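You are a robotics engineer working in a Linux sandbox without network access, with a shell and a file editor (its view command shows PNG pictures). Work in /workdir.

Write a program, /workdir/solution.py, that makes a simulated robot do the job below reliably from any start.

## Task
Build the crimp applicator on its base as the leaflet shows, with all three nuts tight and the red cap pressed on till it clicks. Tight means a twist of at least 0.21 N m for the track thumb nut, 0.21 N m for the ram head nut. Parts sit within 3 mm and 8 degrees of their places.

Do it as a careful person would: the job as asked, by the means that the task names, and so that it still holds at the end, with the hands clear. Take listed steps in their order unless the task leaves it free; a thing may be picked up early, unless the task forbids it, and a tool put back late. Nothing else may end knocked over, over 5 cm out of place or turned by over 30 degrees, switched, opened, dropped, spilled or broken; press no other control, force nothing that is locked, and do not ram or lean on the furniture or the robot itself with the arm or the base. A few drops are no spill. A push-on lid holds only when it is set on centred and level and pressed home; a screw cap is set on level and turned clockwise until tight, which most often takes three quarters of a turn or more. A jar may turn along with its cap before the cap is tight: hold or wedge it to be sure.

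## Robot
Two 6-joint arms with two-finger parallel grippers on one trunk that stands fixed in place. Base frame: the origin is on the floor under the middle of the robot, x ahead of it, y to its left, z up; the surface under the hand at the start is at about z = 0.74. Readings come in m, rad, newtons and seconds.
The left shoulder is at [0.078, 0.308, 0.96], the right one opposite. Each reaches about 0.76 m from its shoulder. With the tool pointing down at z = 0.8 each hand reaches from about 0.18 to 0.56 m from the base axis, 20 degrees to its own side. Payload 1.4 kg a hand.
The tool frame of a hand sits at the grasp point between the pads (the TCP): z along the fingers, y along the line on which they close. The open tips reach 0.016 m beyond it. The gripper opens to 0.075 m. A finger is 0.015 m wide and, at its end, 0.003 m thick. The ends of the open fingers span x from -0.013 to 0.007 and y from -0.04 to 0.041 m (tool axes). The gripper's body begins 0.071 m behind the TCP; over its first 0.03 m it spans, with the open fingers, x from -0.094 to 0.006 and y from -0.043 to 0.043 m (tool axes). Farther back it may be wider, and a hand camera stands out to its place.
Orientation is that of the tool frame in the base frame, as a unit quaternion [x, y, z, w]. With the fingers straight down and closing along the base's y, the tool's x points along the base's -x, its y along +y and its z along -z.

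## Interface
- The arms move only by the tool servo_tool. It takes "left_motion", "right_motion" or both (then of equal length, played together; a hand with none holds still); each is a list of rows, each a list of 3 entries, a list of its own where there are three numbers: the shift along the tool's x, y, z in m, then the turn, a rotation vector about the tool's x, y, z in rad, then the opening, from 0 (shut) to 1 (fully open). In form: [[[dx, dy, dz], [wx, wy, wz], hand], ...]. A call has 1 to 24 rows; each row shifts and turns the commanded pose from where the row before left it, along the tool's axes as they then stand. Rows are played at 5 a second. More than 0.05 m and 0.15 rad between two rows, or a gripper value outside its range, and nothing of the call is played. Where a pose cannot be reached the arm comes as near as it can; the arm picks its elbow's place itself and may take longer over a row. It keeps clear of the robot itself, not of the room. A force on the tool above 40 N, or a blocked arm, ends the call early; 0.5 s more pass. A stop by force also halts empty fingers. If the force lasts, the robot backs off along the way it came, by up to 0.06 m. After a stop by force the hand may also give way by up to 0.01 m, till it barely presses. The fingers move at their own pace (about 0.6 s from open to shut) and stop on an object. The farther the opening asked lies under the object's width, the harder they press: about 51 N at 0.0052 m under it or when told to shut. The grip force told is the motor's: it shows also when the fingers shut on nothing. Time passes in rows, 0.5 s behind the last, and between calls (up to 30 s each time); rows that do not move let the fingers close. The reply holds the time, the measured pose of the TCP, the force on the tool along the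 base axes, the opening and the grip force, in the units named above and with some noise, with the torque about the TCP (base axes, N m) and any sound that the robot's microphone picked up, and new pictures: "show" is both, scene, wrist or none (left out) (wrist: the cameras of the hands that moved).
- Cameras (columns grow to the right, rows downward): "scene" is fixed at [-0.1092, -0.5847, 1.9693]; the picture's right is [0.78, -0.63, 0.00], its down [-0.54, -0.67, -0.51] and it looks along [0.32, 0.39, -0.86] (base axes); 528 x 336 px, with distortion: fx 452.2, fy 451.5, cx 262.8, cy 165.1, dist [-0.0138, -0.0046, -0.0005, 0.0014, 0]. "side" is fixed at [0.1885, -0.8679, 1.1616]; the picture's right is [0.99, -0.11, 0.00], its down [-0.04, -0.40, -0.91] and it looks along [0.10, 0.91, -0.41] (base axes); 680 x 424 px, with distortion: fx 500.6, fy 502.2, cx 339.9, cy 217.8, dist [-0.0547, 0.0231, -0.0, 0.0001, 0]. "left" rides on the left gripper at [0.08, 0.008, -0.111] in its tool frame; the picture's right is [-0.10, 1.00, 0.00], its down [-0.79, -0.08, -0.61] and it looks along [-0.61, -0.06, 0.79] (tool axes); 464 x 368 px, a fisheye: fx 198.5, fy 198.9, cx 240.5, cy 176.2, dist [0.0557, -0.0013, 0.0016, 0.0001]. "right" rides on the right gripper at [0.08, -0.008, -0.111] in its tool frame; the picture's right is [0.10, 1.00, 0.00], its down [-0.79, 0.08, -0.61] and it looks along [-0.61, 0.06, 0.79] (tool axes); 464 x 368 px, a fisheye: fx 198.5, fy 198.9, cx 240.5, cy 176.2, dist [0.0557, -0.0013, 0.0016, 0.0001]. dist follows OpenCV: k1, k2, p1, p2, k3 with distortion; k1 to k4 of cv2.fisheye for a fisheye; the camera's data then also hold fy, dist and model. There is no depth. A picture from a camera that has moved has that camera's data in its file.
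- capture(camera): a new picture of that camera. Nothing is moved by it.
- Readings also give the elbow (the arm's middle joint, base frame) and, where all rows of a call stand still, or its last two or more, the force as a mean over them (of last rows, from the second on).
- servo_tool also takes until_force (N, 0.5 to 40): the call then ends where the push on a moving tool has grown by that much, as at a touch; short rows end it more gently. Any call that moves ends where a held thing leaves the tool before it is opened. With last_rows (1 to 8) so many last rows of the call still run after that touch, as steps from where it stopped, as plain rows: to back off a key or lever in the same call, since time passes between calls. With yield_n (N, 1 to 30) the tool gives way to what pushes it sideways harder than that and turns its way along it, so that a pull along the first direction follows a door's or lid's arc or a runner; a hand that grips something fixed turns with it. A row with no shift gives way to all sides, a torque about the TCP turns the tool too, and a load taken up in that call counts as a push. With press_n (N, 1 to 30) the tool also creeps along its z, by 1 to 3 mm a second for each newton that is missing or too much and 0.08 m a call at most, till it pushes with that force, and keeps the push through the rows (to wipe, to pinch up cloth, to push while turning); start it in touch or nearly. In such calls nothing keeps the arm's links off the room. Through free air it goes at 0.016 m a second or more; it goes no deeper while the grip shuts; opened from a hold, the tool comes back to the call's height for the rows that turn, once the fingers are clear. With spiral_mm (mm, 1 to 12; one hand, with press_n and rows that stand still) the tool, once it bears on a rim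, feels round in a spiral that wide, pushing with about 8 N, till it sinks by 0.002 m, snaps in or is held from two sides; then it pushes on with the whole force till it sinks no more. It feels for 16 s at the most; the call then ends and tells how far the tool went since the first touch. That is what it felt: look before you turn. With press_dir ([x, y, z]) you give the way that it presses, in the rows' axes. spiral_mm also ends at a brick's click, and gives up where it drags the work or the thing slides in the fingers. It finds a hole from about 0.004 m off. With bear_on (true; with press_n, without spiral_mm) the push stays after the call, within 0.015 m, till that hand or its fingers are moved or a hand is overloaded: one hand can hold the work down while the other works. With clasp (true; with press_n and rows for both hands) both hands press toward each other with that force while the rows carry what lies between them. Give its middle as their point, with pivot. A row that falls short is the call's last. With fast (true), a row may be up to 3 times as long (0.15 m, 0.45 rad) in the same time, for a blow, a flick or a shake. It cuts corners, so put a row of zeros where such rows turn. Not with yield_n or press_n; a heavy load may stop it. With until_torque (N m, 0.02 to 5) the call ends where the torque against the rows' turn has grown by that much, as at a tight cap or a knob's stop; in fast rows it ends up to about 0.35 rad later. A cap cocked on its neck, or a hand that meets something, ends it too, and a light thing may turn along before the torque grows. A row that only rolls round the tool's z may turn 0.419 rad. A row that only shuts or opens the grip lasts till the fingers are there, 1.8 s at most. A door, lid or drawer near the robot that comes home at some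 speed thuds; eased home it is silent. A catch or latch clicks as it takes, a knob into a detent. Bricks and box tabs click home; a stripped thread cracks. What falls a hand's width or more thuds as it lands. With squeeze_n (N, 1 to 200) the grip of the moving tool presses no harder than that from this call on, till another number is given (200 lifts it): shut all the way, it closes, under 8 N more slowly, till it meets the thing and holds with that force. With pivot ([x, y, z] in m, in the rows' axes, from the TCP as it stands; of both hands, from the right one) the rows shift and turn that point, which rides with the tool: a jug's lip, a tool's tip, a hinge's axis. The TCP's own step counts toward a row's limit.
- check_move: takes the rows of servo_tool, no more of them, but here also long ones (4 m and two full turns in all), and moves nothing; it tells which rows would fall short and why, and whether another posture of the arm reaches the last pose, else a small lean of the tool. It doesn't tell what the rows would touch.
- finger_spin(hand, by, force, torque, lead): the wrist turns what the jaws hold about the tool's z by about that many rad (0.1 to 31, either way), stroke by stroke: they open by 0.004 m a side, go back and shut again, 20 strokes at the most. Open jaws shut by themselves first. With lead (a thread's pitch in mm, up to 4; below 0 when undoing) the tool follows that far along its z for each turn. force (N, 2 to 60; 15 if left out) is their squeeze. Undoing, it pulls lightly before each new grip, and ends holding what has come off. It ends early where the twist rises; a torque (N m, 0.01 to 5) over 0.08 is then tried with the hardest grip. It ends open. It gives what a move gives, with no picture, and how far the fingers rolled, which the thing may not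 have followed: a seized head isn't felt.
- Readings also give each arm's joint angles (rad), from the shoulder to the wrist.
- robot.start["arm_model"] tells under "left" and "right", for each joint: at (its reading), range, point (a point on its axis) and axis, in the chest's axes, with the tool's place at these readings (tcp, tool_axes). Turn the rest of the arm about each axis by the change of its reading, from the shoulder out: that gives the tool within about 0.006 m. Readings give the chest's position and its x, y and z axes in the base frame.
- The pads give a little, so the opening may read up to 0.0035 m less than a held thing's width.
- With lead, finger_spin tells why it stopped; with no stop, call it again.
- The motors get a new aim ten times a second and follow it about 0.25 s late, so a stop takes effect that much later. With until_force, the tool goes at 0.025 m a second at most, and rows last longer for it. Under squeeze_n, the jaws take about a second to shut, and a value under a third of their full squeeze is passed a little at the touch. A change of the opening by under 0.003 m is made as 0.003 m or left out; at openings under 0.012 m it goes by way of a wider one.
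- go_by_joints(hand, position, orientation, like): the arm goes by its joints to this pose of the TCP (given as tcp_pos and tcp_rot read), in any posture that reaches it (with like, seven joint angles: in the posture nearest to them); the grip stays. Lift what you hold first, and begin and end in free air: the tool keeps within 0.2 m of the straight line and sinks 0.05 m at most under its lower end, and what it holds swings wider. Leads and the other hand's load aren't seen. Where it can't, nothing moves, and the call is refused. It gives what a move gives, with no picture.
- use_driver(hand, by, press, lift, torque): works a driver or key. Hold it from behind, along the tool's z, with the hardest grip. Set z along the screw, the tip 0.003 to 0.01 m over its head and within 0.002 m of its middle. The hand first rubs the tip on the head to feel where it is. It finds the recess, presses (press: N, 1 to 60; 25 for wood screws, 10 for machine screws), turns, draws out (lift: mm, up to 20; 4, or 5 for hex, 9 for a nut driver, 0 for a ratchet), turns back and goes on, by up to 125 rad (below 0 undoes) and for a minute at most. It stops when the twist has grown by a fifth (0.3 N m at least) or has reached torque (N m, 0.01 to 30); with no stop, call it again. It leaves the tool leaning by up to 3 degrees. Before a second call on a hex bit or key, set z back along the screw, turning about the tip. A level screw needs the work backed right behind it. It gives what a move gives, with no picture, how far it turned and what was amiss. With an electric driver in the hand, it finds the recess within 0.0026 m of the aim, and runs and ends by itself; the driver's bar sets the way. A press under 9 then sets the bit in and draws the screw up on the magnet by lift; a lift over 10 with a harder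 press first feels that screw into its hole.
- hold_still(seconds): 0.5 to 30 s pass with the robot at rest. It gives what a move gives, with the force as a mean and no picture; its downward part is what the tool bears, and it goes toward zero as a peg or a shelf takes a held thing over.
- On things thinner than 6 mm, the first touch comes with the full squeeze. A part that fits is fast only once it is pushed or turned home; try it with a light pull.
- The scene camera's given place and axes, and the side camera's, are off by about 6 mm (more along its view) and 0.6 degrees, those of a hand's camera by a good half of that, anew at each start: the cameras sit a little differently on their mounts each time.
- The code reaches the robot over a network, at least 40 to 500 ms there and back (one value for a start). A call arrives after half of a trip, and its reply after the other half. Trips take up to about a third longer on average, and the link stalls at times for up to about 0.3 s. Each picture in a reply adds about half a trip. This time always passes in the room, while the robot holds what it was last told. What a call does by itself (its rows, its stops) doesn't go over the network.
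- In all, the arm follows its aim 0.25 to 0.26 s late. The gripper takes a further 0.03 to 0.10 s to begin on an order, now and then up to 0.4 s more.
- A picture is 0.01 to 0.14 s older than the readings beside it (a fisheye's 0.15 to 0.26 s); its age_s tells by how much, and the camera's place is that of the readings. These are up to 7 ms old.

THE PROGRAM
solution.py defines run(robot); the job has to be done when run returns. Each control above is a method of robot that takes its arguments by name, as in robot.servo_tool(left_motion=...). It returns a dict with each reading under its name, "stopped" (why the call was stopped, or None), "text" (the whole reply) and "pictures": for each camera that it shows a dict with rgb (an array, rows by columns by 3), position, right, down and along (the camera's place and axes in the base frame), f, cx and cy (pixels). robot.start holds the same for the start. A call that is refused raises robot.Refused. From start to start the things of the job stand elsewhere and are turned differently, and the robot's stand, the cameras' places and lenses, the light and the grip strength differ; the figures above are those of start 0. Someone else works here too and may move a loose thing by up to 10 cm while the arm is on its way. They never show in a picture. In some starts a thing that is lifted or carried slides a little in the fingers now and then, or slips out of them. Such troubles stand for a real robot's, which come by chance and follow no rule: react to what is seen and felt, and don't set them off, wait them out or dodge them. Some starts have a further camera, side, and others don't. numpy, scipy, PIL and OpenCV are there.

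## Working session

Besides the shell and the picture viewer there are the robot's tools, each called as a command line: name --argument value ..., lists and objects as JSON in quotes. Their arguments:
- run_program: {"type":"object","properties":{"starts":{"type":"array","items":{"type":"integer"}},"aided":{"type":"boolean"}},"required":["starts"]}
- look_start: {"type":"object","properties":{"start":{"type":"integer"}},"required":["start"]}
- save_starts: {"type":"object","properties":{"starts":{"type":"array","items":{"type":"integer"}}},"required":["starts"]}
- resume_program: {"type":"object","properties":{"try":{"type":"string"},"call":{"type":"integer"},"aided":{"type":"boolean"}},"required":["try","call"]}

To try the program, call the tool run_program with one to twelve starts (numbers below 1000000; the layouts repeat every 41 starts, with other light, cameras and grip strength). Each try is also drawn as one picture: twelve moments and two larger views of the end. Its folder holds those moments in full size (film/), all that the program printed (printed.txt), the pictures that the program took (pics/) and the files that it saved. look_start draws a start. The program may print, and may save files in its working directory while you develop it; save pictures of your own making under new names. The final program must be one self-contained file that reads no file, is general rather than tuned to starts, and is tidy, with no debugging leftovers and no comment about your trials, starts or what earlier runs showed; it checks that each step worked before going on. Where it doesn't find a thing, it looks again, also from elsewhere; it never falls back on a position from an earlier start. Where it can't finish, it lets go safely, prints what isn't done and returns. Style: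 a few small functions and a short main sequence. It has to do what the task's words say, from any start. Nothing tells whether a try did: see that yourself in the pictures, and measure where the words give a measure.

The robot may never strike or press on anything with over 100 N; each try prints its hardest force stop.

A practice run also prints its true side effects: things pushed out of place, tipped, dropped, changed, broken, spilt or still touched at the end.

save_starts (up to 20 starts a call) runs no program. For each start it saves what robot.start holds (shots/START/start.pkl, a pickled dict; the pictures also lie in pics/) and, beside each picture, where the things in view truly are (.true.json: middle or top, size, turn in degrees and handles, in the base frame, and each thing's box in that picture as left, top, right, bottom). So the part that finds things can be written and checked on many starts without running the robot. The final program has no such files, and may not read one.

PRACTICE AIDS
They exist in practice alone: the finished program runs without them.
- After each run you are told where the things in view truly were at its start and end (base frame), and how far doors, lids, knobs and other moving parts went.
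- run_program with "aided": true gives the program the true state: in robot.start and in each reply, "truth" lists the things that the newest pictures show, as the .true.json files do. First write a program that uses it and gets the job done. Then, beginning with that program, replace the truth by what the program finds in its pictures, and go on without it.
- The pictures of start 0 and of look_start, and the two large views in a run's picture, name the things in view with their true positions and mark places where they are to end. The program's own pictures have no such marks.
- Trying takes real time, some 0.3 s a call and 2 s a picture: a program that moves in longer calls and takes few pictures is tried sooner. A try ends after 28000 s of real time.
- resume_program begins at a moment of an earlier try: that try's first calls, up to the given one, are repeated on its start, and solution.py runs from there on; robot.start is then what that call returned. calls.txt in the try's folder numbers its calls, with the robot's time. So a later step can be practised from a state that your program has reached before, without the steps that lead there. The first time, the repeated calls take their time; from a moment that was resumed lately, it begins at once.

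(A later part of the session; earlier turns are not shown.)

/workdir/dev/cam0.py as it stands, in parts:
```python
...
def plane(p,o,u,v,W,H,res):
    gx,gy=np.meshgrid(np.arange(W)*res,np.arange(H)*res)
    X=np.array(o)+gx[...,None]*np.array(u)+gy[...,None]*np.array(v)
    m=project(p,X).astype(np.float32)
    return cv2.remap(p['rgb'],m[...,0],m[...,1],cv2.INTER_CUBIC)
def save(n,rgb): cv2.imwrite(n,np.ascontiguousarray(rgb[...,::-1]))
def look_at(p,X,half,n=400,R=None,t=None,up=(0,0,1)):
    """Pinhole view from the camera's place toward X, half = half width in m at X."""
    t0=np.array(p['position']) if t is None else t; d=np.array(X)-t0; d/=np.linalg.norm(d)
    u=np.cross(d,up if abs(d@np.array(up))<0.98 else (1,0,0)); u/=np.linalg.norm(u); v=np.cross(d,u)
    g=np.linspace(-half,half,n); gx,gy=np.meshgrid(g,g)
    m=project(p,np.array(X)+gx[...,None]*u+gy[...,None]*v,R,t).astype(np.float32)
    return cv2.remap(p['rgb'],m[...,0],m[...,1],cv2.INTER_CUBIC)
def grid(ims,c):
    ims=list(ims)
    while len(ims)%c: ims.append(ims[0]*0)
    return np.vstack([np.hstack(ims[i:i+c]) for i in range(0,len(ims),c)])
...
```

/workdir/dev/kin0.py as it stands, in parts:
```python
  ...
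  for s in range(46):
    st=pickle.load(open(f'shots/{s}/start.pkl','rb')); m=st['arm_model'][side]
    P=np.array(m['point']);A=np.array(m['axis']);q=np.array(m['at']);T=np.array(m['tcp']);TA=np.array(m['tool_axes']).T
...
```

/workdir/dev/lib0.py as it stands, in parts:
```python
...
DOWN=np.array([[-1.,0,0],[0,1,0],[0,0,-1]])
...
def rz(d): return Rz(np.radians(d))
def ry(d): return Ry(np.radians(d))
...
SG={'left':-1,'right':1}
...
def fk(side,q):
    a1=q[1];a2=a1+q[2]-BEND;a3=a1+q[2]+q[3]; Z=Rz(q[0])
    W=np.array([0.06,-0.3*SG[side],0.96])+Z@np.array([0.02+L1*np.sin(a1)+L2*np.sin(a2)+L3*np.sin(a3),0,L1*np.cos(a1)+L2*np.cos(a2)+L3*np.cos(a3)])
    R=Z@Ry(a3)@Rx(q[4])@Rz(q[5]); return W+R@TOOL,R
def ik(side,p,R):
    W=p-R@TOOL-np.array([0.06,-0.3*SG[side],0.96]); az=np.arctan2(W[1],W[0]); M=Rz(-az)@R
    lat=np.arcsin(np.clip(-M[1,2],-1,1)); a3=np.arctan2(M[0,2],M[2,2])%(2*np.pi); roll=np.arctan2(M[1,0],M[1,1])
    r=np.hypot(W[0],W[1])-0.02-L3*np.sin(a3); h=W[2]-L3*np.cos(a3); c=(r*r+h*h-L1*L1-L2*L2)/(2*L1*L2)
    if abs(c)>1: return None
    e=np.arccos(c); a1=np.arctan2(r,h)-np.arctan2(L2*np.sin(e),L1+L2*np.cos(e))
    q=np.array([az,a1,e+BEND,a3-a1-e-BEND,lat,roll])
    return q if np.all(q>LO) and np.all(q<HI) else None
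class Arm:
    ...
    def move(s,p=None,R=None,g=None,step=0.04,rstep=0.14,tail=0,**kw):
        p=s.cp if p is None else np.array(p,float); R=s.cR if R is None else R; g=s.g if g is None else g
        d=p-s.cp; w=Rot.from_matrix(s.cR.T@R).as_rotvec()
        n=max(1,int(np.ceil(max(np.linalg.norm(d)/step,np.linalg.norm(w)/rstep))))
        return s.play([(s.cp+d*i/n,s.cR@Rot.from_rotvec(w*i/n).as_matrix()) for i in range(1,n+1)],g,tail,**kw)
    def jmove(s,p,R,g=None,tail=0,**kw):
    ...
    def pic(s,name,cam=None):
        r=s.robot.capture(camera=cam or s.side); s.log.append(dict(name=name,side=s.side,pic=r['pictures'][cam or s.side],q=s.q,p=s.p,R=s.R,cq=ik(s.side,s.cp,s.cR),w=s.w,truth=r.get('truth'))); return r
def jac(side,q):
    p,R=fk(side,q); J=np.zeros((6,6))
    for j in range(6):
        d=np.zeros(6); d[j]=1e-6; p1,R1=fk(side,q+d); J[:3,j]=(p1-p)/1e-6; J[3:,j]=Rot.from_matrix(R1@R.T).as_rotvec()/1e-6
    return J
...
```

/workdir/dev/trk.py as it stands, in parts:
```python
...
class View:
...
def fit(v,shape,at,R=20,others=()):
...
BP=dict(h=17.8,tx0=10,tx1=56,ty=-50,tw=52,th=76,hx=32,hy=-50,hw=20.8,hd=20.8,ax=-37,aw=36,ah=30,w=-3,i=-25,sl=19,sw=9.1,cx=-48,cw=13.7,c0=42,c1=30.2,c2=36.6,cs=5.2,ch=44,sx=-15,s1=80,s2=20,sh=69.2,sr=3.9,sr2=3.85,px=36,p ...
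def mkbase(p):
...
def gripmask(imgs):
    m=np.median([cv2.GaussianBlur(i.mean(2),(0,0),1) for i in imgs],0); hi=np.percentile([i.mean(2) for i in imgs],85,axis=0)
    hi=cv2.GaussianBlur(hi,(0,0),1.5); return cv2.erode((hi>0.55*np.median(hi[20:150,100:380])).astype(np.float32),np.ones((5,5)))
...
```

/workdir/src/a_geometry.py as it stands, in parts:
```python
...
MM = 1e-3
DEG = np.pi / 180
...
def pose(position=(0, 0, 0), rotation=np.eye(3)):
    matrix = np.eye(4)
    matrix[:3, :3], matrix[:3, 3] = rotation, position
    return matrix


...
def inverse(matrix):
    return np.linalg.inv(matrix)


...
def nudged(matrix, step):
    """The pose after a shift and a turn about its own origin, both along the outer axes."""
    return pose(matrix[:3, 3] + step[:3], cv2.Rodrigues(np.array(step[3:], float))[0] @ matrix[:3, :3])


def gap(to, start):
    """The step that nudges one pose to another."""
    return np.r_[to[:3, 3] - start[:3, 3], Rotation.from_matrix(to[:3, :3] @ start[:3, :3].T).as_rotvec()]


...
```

View /workdir/v/a.png

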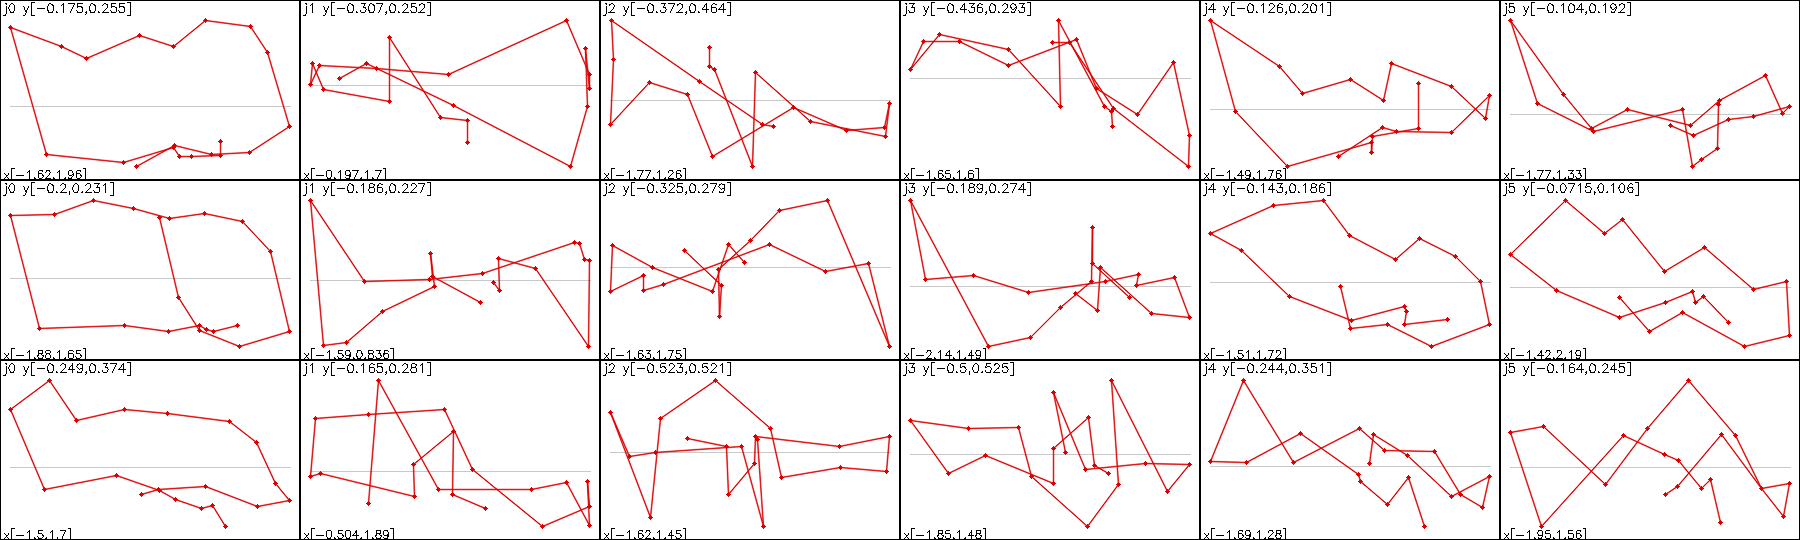

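```bash
cd /workdir; cat > dev/t4.py <<'E'
from trk import *
from lib0 import fk,jac,SG
base=mkbase(BP); B=pose((0.435,0.02,0.74))
L=pickle.load(open('runs/007_start0/log.pkl','rb'))
M={s:gripmask([l['pic']['rgb'] for l in L if l['side']==s]) for s in('left','right')}
def grav(side,q):
    a1=q[1];a2=a1+q[2]-0.24;a3=a1+q[2]+q[3]; J=jac(side,q); p,R=fk(side,q); c=R@np.array([-0.044,0,-0.1]); F=np.array([0,0,-9.0])
    t=J.T@np.r_[F,np.cross(c,F)]; t[2]+=(0.12*10+0.25*6)*np.sin(a2); t[1]+=(0.12*10+0.25*6)*np.sin(a2)+(0.13*12+0.264*16)*np.sin(a1); return t
D={'left':[],'right':[]}
for side in D:
    prev=None
    for i,l in enumerate(L):
        if l['side']!=side: continue
        v=View(l['pic']); v.mask=M[side]; r=fit(v,base,B); dirn=np.sign(l['cq']-l['q']); 
        if r and r[3]>400 and r[2]>0.27:
            mount=inverse(pose(l['p'],l['R']))@v.at
            D[side].append(dict(i=i,v=v,at=r[0],H=r[1],q=l['q'],dirn=dirn,mount=mount))
for side,d in D.items():
    m=np.mean([e['mount'] for e in d],0); u,_,w=np.linalg.svd(m[:3,:3]); m[:3,:3]=u@w; print(side,len(d)); print(np.array2string(m,precision=4))
    for e in d:
        tool=e['v'].given@inverse(m); e['q']=e['q']+np.linalg.solve(jac(side,e['q']),gap(tool,pose(*fk(side,e['q'])))); e['g']=grav(side,e['q'])
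        C=np.linalg.inv(e['H']/0.6**2)+np.diag([0.3e-3**2]*3+[(0.08*DEG)**2]*3); e['W']=np.linalg.cholesky(np.linalg.inv(C)).T
    for name,sig in (('offs',[3]*6+[3]*3+[.4]*3+[1e-3]*3+[1e-3]*3+[1e-3]*6+[1e-3]*6),('sag',[3]*6+[3]*3+[.4]*3+[1e-3]*6+[1e-3,1,1,1,1,1]+[1e-3]*6),('sag+play',[3]*6+[3]*3+[.4]*3+[1e-3]*6+[1e-3,1,1,1,1,1]+[.2]*6),('all',[3]*6+[3]*3+[.4]*3+[5]*3+[1]*3+[1e-3,1,1,1,1,1]+[.2]*6)):
        def res(x,raw=False):
            r=[]
            for e in d:
                cam=pose(*fk(side,e['q']+DEG*(x[:6]+x[18:24]*e['g']-x[24:30]*e['dirn'])))@nudged(m,np.r_[x[6:9]*MM,x[9:12]*DEG])
                g=gap(e['v'].at@inverse(cam)@nudged(B,np.r_[x[12:15]*MM,x[15:18]*DEG]),e['at']); r.append(g if raw else e['W']@g)
            return np.array(r) if raw else np.r_[np.ravel(r),x/sig]
        s=least_squares(res,np.zeros(30),loss='soft_l1'); r=res(s.x,True)
        print(name,'cost %.1f'%s.cost,'med',np.median(np.abs(r),0)[:3]*1e3,np.median(np.abs(r),0)[3:]/DEG); print('   ',*[s.x[k:k+6] for k in range(0,30,6)])
    print(np.c_[[e['i'] for e in d],r[:,:3]*1e3,r[:,3:]/DEG,[e['g'] for e in d]][::2])
E
python3 dev/t4.py
```

```text
left 16
[[-0.0983 -0.7869 -0.6092  0.0811]
 [ 0.9952 -0.0774 -0.0606  0.0082]
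 [ 0.0005 -0.6122  0.7907 -0.1102]
 [ 0.      0.      0.      1.    ]]
offs cost 265.9 med [1.66 1.6  0.64] [0.41 0.21 0.16]
    [ 1.24  2.46 -2.06  2.48 -0.19 -0.9 ] [-0.08 -0.35 -6.21  0.33 -0.12 -0.  ] [-0.  0. -0. -0.  0.  0.] [-0. -0. -0.  0. -0.  0.] [ 0.  0. -0. -0. -0.  0.]
sag cost 242.3 med [1.25 1.21 0.69] [0.59 0.21 0.11]
    [ 1.33  2.39 -1.77  2.7  -0.02 -0.88] [ 0.21 -0.52 -3.69  0.33 -0.1   0.01] [-0.  0. -0. -0.  0.  0.] [ 0.   -0.01 -0.11  0.73 -3.05 -0.  ] [ 0.  0. -0. -0. -0.  0.]
sag+play cost 166.5 med [0.63 1.04 0.21] [0.26 0.17 0.07]
    [ 0.99  2.72 -2.62  3.15 -0.33 -1.08] [-0.47 -0.08 -3.92  0.38 -0.21 -0.02] [-0.  0. -0. -0.  0.  0.] [ 0.   -0.01 -0.06  0.74  0.61  0.  ] [ 0.3   0.05 -0.05 -0.13 -0.15 -0.11]
all cost 56.3 med [0.28 0.32 0.12] [0.05 0.1  0.08]
    [ 0.77  0.87  0.22  2.75  0.47 -2.05] [-0.    0.12  0.41  0.01 -0.27 -0.03] [-11.33   0.77  -4.96  -0.3    1.13   0.78] [-0.    0.04 -0.11  0.77  0.96 -0.  ] [ 0.17  0.02  0.01  0.03  0.03 -0.01]
[[45.   -0.92  0.24 -0.01  0.16  0.2  -0.02 -0.    9.61  5.19  0.23  0.01 -0.  ]
 [47.   -0.18  0.26  0.13  0.    0.12 -0.07 -0.   12.39  5.07  0.12 -0.   -0.  ]
 [49.    0.72 -0.15  0.12 -0.01 -0.03 -0.05 -0.   11.98  4.95 -0.02 -0.    0.  ]
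 [51.    0.23 -0.39  0.33 -0.05  0.24 -0.07  0.   11.38  4.95  0.01 -0.   -0.  ]
 [53.   -0.4  -0.39 -0.87 -0.07  0.02 -0.01 -0.   10.22  4.76 -0.01 -0.   -0.  ]
 [55.    0.17 -0.63 -0.04  0.01 -0.    0.13  0.    9.4   5.1   0.66 -0.21 -0.  ]
 [58.   -0.18 -0.06 -0.2  -1.08 -0.61  0.24 -0.    5.19  3.68  0.52 -0.01 -0.  ]
 [64.    0.42 -0.96 -0.08  0.08 -0.31  0.12  0.    8.29  4.23  0.5  -0.   -0.  ]]
right 18
[[ 0.0966 -0.7873 -0.609   0.0801]
 [ 0.9953  0.0766  0.0589 -0.0078]
 [ 0.0003 -0.6118  0.791  -0.1115]
 [ 0.      0.      0.      1.    ]]
offs cost 211.6 med [0.33 0.77 0.51] [0.32 0.45 0.12]
    [ 0.18  0.29  0.82 -1.51  0.76 -0.07] [-2.65 -1.62 -0.67 -0.5  -0.57  0.06] [ 0.  0. -0.  0.  0.  0.] [-0.  0.  0. -0.  0. -0.] [ 0.  0. -0.  0.  0.  0.]
sag cost 173.5 med [0.51 0.73 0.58] [0.15 0.37 0.16]
    [ 0.18 -1.82  1.64 -1.57  0.76 -0.07] [-3.67 -1.04  2.81 -0.29 -0.28  0.04] [ 0. -0.  0.  0.  0.  0.] [ 0.    0.12 -0.06  0.47  0.76  0.  ] [0. 0. 0. 0. 0. 0.]
sag+play cost 94.6 med [0.49 0.36 0.34] [0.18 0.23 0.07]
    [ 0.26 -1.99  1.87 -1.36  0.67 -0.1 ] [-3.38 -0.74  3.52 -0.2  -0.32  0.03] [ 0. -0.  0.  0.  0.  0.] [-0.    0.14 -0.15  0.35  0.33  0.  ] [0.14 0.05 0.07 0.06 0.13 0.05]
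all cost 37.2 med [0.25 0.17 0.19] [0.12 0.11 0.03]
    [ 0.08 -0.29  1.03 -1.39  0.41 -0.29] [-4.45 -0.56  1.95 -0.1  -0.13  0.02] [ 0.2  -0.15 -3.63  0.02  0.94  0.08] [ 0.    0.07 -0.09  0.29  0.33  0.  ] [0.16 0.03 0.03 0.02 0.04 0.03]
[[10.   -0.22 -0.33  0.32 -0.05  0.09  0.    0.   10.19  5.2   0.23 -0.02 -0.  ]
 [12.    0.24 -0.03  0.09 -0.05 -0.09 -0.03  0.   12.03  4.98  0.01 -0.   -0.  ]
 [14.    0.13  0.19 -0.07  0.13 -0.03  0.03  0.   11.    4.86 -0.02 -0.    0.  ]
 [16.   -0.35 -0.09  0.21 -0.13  0.13 -0.01  0.   12.66  5.15  0.23  0.   -0.  ]
 [18.    0.07  0.07 -0.13 -0.1  -0.04  0.03 -0.   12.34  5.09  0.12 -0.   -0.  ]
 [20.   -0.05  0.1  -0.08  0.04  0.01  0.03  0.    9.99  5.22  0.7   0.18 -0.  ]
 [23.    0.25  0.38 -0.01  0.2   0.02 -0.06 -0.    9.01  4.43  0.01 -0.   -0.  ]
 [29.   -0.97 -0.12 -0.14 -0.14  0.15  0.09  0.    8.23  4.47  0.01  0.   -0.  ]
 [35.    2.45  0.14 -0.35 -0.34 -0.2  -0.3  -0.    5.55  3.84  0.07  0.01 -0.  ]]
```

```bash
cd /workdir; cat > dev/t5.py <<'E'
from trk import *
from cam0 import plane,project
import json
ims=[];sh=[]
for s in range(41):
    st=pickle.load(open(f'shots/{s}/start.pkl','rb')); b=json.load(open(f'shots/{s}/pics/000_scene.true.json'))['things'][0]['centre']
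    q=[]
    for c in('left','right'):
        g=st['pictures'][c]['rgb'].astype(np.float32).mean(2); a=cv2.GaussianBlur(g,(0,0),.6); bb=cv2.GaussianBlur(g,(0,0),2); G=lambda i:np.hypot(cv2.Sobel(i,-1,1,0),cv2.Sobel(i,-1,0,1))[40:300,80:400]
        m=G(bb)>np.percentile(G(bb),97); q.append(np.percentile(G(a)[m],90)/np.percentile(G(bb)[m],90))
    sh.append((s,b[:2],np.round(q,2).tolist()))
    p=st['pictures']['left' if st['left_tcp_pos'][1]>b[1]+.1 else 'left']
    im=plane(p,[b[0]+.15,b[1]+.47,.752],[0,-1,0],[-1,0,0],400,380,0.001).astype(np.float32); im=np.clip(im/np.percentile(im,90)*210,0,255).astype(np.uint8); cv2.putText(im,str(s),(3,22),0,.8,(255,0,255),2); ims.append(im)
print(sorted(sh,key=lambda a:-min(a[2]))[:12]); print(sorted(sh,key=lambda a:min(a[2]))[:5])
save('v/a.png',grid(ims[1:21],5)); save('v/b.png',grid(ims[21:],5))
E
python3 dev/t5.py
```

```text
[(0, [0.435, 0.02], [2.1600000858306885, 2.130000114440918]), (33, [0.535, 0.02], [2.0999999046325684, 2.130000114440918]), (11, [0.425, 0.031], [2.0899999141693115, 2.25]), (6, [0.485, 0.12], [2.0399999618530273, 2.1500000953674316]), (21, [0.535, -0.03], [2.059999942779541, 2.0299999713897705]), (37, [0.485, 0.02], [2.059999942779541, 2.009999990463257]), (10, [0.585, 0.07], [2.109999895095825, 2.0]), (20, [0.485, -0.03], [2.200000047683716, 2.0]), (16, [0.485, -0.08], [1.9800000190734863, 2.119999885559082]), (13, [0.485, 0.12], [2.1600000858306885, 1.9500000476837158]), (3, [0.485, -0.03], [2.2699999809265137, 1.940000057220459]), (15, [0.585, 0.02], [2.0899999141693115, 1.940000057220459])]
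[(1, [0.485, 0.07], [1.659999966621399, 2.059999942779541]), (26, [0.485, -0.03], [1.6699999570846558, 1.940000057220459]), (2, [0.535, -0.03], [2.2899999618530273, 1.7000000476837158]), (25, [0.535, -0.08], [1.7000000476837158, 2.2200000286102295]), (23, [0.485, 0.07], [2.059999942779541, 1.7300000190734863])]
```

View /workdir/v/a.png

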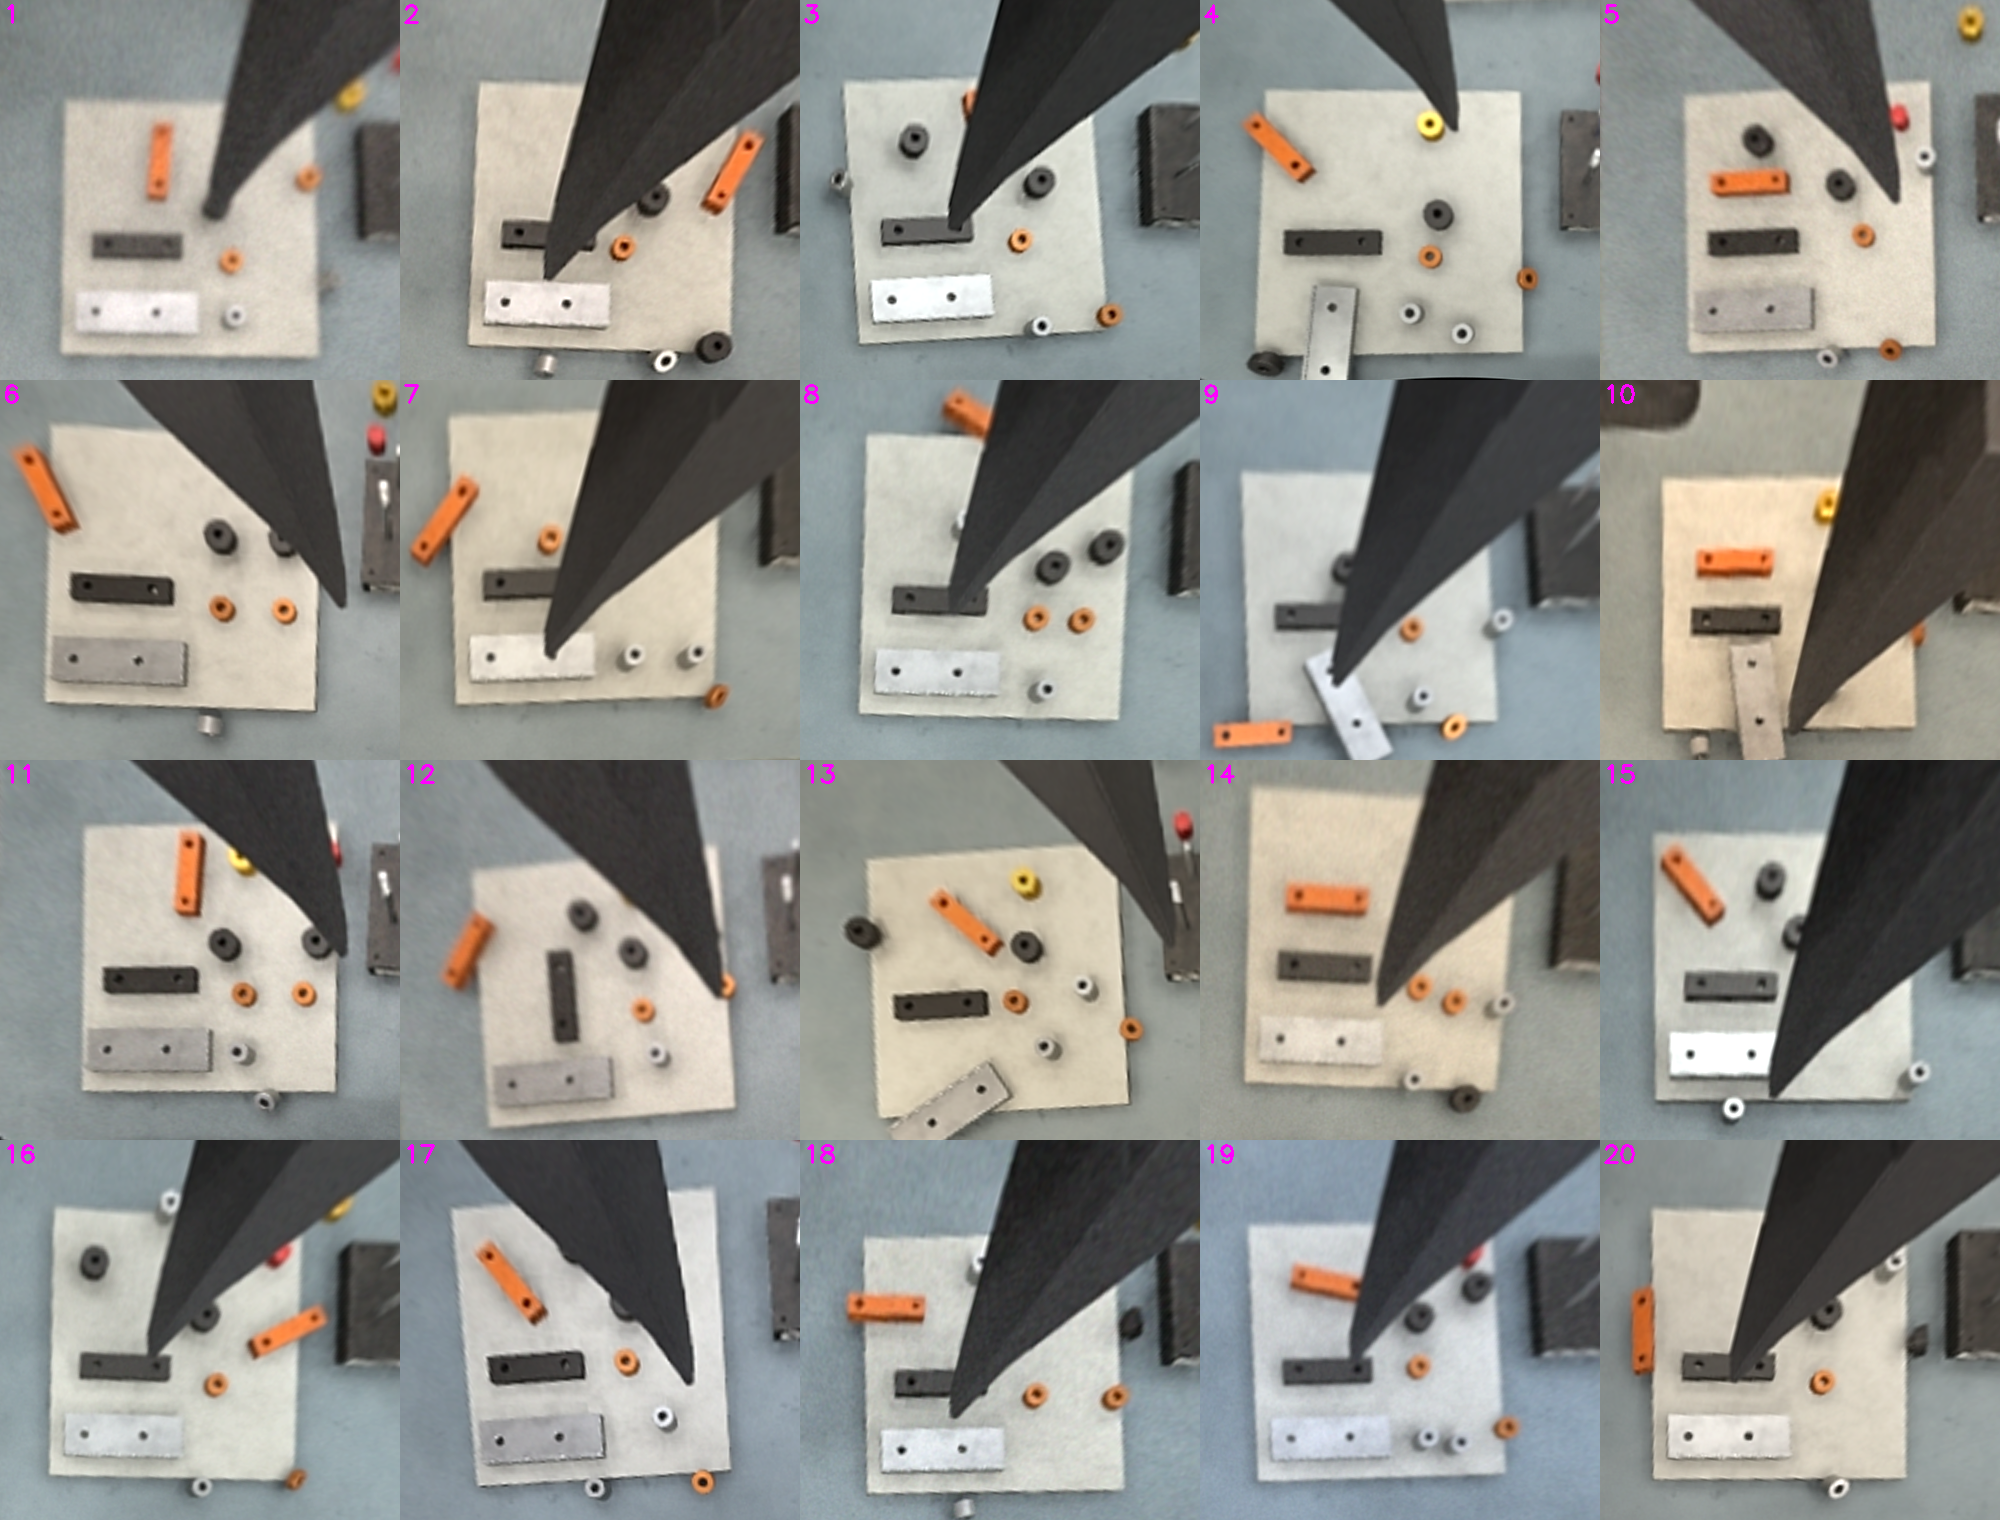

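```bash
cd /workdir; cat > solution.py <<'E'
import sys,os
sys.path.insert(0,'/workdir/dev')
from lib0 import *
def run(robot):
    R=Arm(robot,'right'); L=Arm(robot,'left'); R.verbose=L.verbose=False
    B=np.array(robot.start['truth'][0]['centre']); B[2]=0.74
    def radial(a,name,d,yaw,tilt=0):
        az=np.degrees(np.arctan2(B[1]+d[1]+0.3*SG[a.side],B[0]+d[0]-0.06))
        for t in range(tilt,tilt+45,5):
            Rr=rz(az)@ry(-t)@rz(yaw-az)@DOWN
            if ik(a.side,B+d,Rr) is not None: break
        if a.jmove(B+d,Rr,tail=2): a.pic(name)
    for a in (R,L):
        sg=SG[a.side]
        a.jmove([0.33,-0.33*sg,0.97],rz(20*sg)@ry(-50)@DOWN)
        for g in (1,0.66,0.33,0.12,0,1):
            a.move(g=g,tail=4); a.pic('own')
    L.jmove([0.36,0.12,0.92],rz(-90)@ry(-45)@DOWN); 
    for g in (1,0.0):
      for yaw in (-60,-20,20,60,90,120,150):
        R.jmove([0.34,-0.02,0.87],rz(yaw)@DOWN,g=g,tail=3); R.pic('other','left'); R.log[-1]['lq']=L.q; R.pic('otherside','side')
    R.jmove([0.33,-0.25,0.95],DOWN,g=1); L.jmove([0.33,0.25,0.95],DOWN)
    for a in (R,L):
        sg=SG[a.side]
        for y in (-0.045,0.045):
            for yaw in (-60,0,60,120): radial(a,'base',[0.0,y,0.11],yaw*sg)
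        radial(a,'base',[-0.03,-0.045*sg,0.1],0,40)
        radial(a,'base',[-0.05,-0.1*sg,0.2],0,0)
        if a is R:
            for d in ([-0.03,-0.2,0.11],[0.03,-0.3,0.1],[-0.05,-0.33,0.1],[-0.15,-0.2,0.07],[-0.13,-0.33,0.07]):
                for yaw,t in ((-80,0),(0,25),(80,0)): radial(R,'rmat',d,yaw,t)
        else:
            for d in ([-0.08,0.2,0.05],[-0.13,0.3,0.05],[0.02,0.22,0.05],[-0.02,0.33,0.05]):
                for yaw,t in ((-70,0),(0,25),(70,0)): radial(L,'lmat',d,yaw,t)
        radial(a,'up',[-0.1,-0.35*sg,0.22],0,0)
    pickle.dump(R.log+L.log,open('log.pkl','wb'))
E
```

```text
(no output)
```

run_program --starts '[11]' --aided true

```text
start 11: the program ran to its end; ended at 211 s after 170 calls; force stops 0; side effects: none; picture: runs/010_start11/film.png
truly, at the start (base frame, m): applicator base middle [0.425, 0.031, 0.778], turned -92.0 degrees; track spacer middle [0.285, 0.26, 0.756], turned -90.0 degrees; drag washer middle [0.345, 0.26, 0.752], turned -90.0 degrees; track spacer middle [0.24, 0.236, 0.752], turned 97.0 degrees; drag washer middle [0.345, 0.2, 0.752], turned -90.0 degrees; feed track middle [0.29, 0.355, 0.753], turned -90.0 degrees; strip guide middle [0.36, 0.355, 0.752], turned -90.0 degrees; pivot bush middle [0.477, 0.26, 0.754], turned -90.0 degrees; feed lever middle [0.464, 0.315, 0.753], turned 176.0 degrees; applicator ram middle [0.409, -0.194, 0.765], turned -90.0 degrees; wire anvil middle [0.356, -0.242, 0.761], turned 53.0 degrees; wire crimper middle [0.477, -0.265, 0.779], turned -90.0 degrees; insulation anvil middle [0.253, -0.328, 0.761], turned -173.0 degrees; insulation crimper middle [0.477, -0.335, 0.779], turned -90.0 degrees; wire dial middle [0.315, -0.179, 0.753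], turned -49.0 degrees; insulation dial middle [0.308, -0.271, 0.753], turned -79.0 degrees
truly, at the end (base frame, m): applicator base middle [0.425, 0.031, 0.778], turned -92.0 degrees; track spacer middle [0.285, 0.26, 0.756], turned -90.0 degrees; drag washer middle [0.345, 0.26, 0.752], turned -90.0 degrees; track spacer middle [0.24, 0.236, 0.752], turned 97.0 degrees; drag washer middle [0.345, 0.2, 0.752], turned -90.0 degrees; feed track middle [0.29, 0.355, 0.753], turned -90.0 degrees; strip guide middle [0.334, 0.371, 0.752], turned -94.0 degrees; pivot bush middle [0.467, 0.275, 0.754], turned -83.0 degrees; feed lever middle [0.464, 0.315, 0.753], turned 176.0 degrees; applicator ram middle [0.409, -0.194, 0.765], turned -90.0 degrees; wire anvil middle [0.356, -0.242, 0.761], turned 53.0 degrees; wire crimper middle [0.477, -0.265, 0.779], turned -90.0 degrees; insulation anvil middle [0.253, -0.328, 0.761], turned -173.0 degrees; insulation crimper middle [0.477, -0.335, 0.779], turned -90.0 degrees; wire dial middle [0.315, -0.179, 0.753], turned -49.0 degrees; insulation dial middle [0.308, -0.271, 0.753], turned -79.0 degrees
d as far as the arm can: row 4 (row 4: joint 4 at its end (1 is at the shoulder); short by 0.004 m and 0.017 rad)']
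STOP None ['right hand out of reach, approached as far as the arm can: row 1 (row 1: joint 4 at its end (1 is at the shoulder); short by 0.002 m and 0.087 rad)']
STOP None ['right hand out of reach, approached as far as the arm can: row 1 (row 1: joint 4 at its end (1 is at the shoulder); short by 0.002 m and 0.07 rad)']
STOP None ['right hand out of reach, approached as far as the arm can: row 1 (row 1: joint 4 at its end (1 is at the shoulder); short by 0.001 m and 0.07 rad)']
STOP None ['right hand out of reach, approached as far as the arm can: row 4 (row 4: joint 6 at its end (1 is at the shoulder); short by 0.002 m and 0.105 rad)']
STOP None ["right hand out of reach, approached as far as the arm can: row 2 (row 2: the arm can't take that pose from this posture; short by 0.002 m and 0.07 rad)"]
STOP None ['right hand out of reach, approached as far as the arm can: row 16 (row 16: joint 6 at its end (1 is at the shoulder); short by 0.009 m and 0.105 rad)']
STOP None ['right hand out of reach, approached as far as the arm can: row 2 (row 2: joint 6 at its end (1 is at the shoulder); short by 0.013 m and 0.157 rad)']
STOP None ["right hand out of reach, approached as far as the arm can: row 14 (row 14: the arm would meet the robot's body; short by 0.008 m and 0.14 rad)"]
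STOP None ["right hand out of reach, approached as far as the arm can: row 3 (row 3: the arm would meet the robot's body; short by 0.002 m and 0.14 rad)"]
STOP None ["right hand out of reach, approached as far as the arm can: row 1 (row 1: the arm would meet the robot's body; short by 0.003 m and 0.122 rad)"]
STOP None ["right hand out of reach, approached as far as the arm can: row 1 (row 1: the arm would meet the robot's body; short by 0.008 m and 0.122 rad)"]
STOP None ["right hand out of reach, approached as far as the arm can: row 1 (row 1: the arm would meet the robot's body; short by 0.003 m and 0.14 rad)"]
STOP None ["right hand out of reach, approached as far as the arm can: row 1 (row 1: the arm would meet the robot's body; short by 0.003 m and 0.14 rad)"]
STOP None ["right hand out of reach, approached as far as the arm can: row 1 (row 1: the arm would meet the robot's body; short by 0.006 m and 0.07 rad)"]
STOP None ["left hand out of reach, approached as far as the arm can: row 10 (row 10: the arm would meet the robot's body; short by 0.002 m and 0.122 rad)"]
```

```bash
cd /workdir; python3 - <<'E'
import pickle,sys,numpy as np,glob
sys.path.insert(0,'dev'); from cam0 import *
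L=pickle.load(open(glob.glob('runs/010*/log.pkl')[0],'rb'))
print(''.join(f"{i}{l['name'][:6]} " for i,l in enumerate(L)))
ims=[]
for i,l in enumerate(L):
    if l['name']=='other' and len(ims)<12:
        a=look_at(l['pic'],l['p']+l['R']@[-0.02,0,-0.05],0.11,480); a=(255*(a/255)**0.5).astype(np.uint8); cv2.putText(a,str(i),(5,20),0,0.7,(255,255,0),2); ims.append(a)
save('v/a.png',grid(ims,4))
E
```

```text
0own 1own 2own 3own 4own 5own 6other 7others 8other 9others 10other 11others 12other 13others 14other 15others 16other 17others 18other 19others 20other 21others 22other 23others 24other 25others 26other 27others 28other 29others 30other 31others 32other 33others 34base 35base 36base 37base 38base 39base 40base 41base 42base 43base 44rmat 45rmat 46rmat 47rmat 48rmat 49rmat 50rmat 51rmat 52rmat 53rmat 54rmat 55rmat 56rmat 57rmat 58rmat 59up 60own 61own 62own 63own 64own 65own 66base 67base 68base 69base 70base 71base 72base 73base 74base 75base 76lmat 77lmat 78lmat 79lmat 80lmat 81lmat 82lmat 83lmat 84lmat 85lmat 86lmat 87lmat 88up 
```

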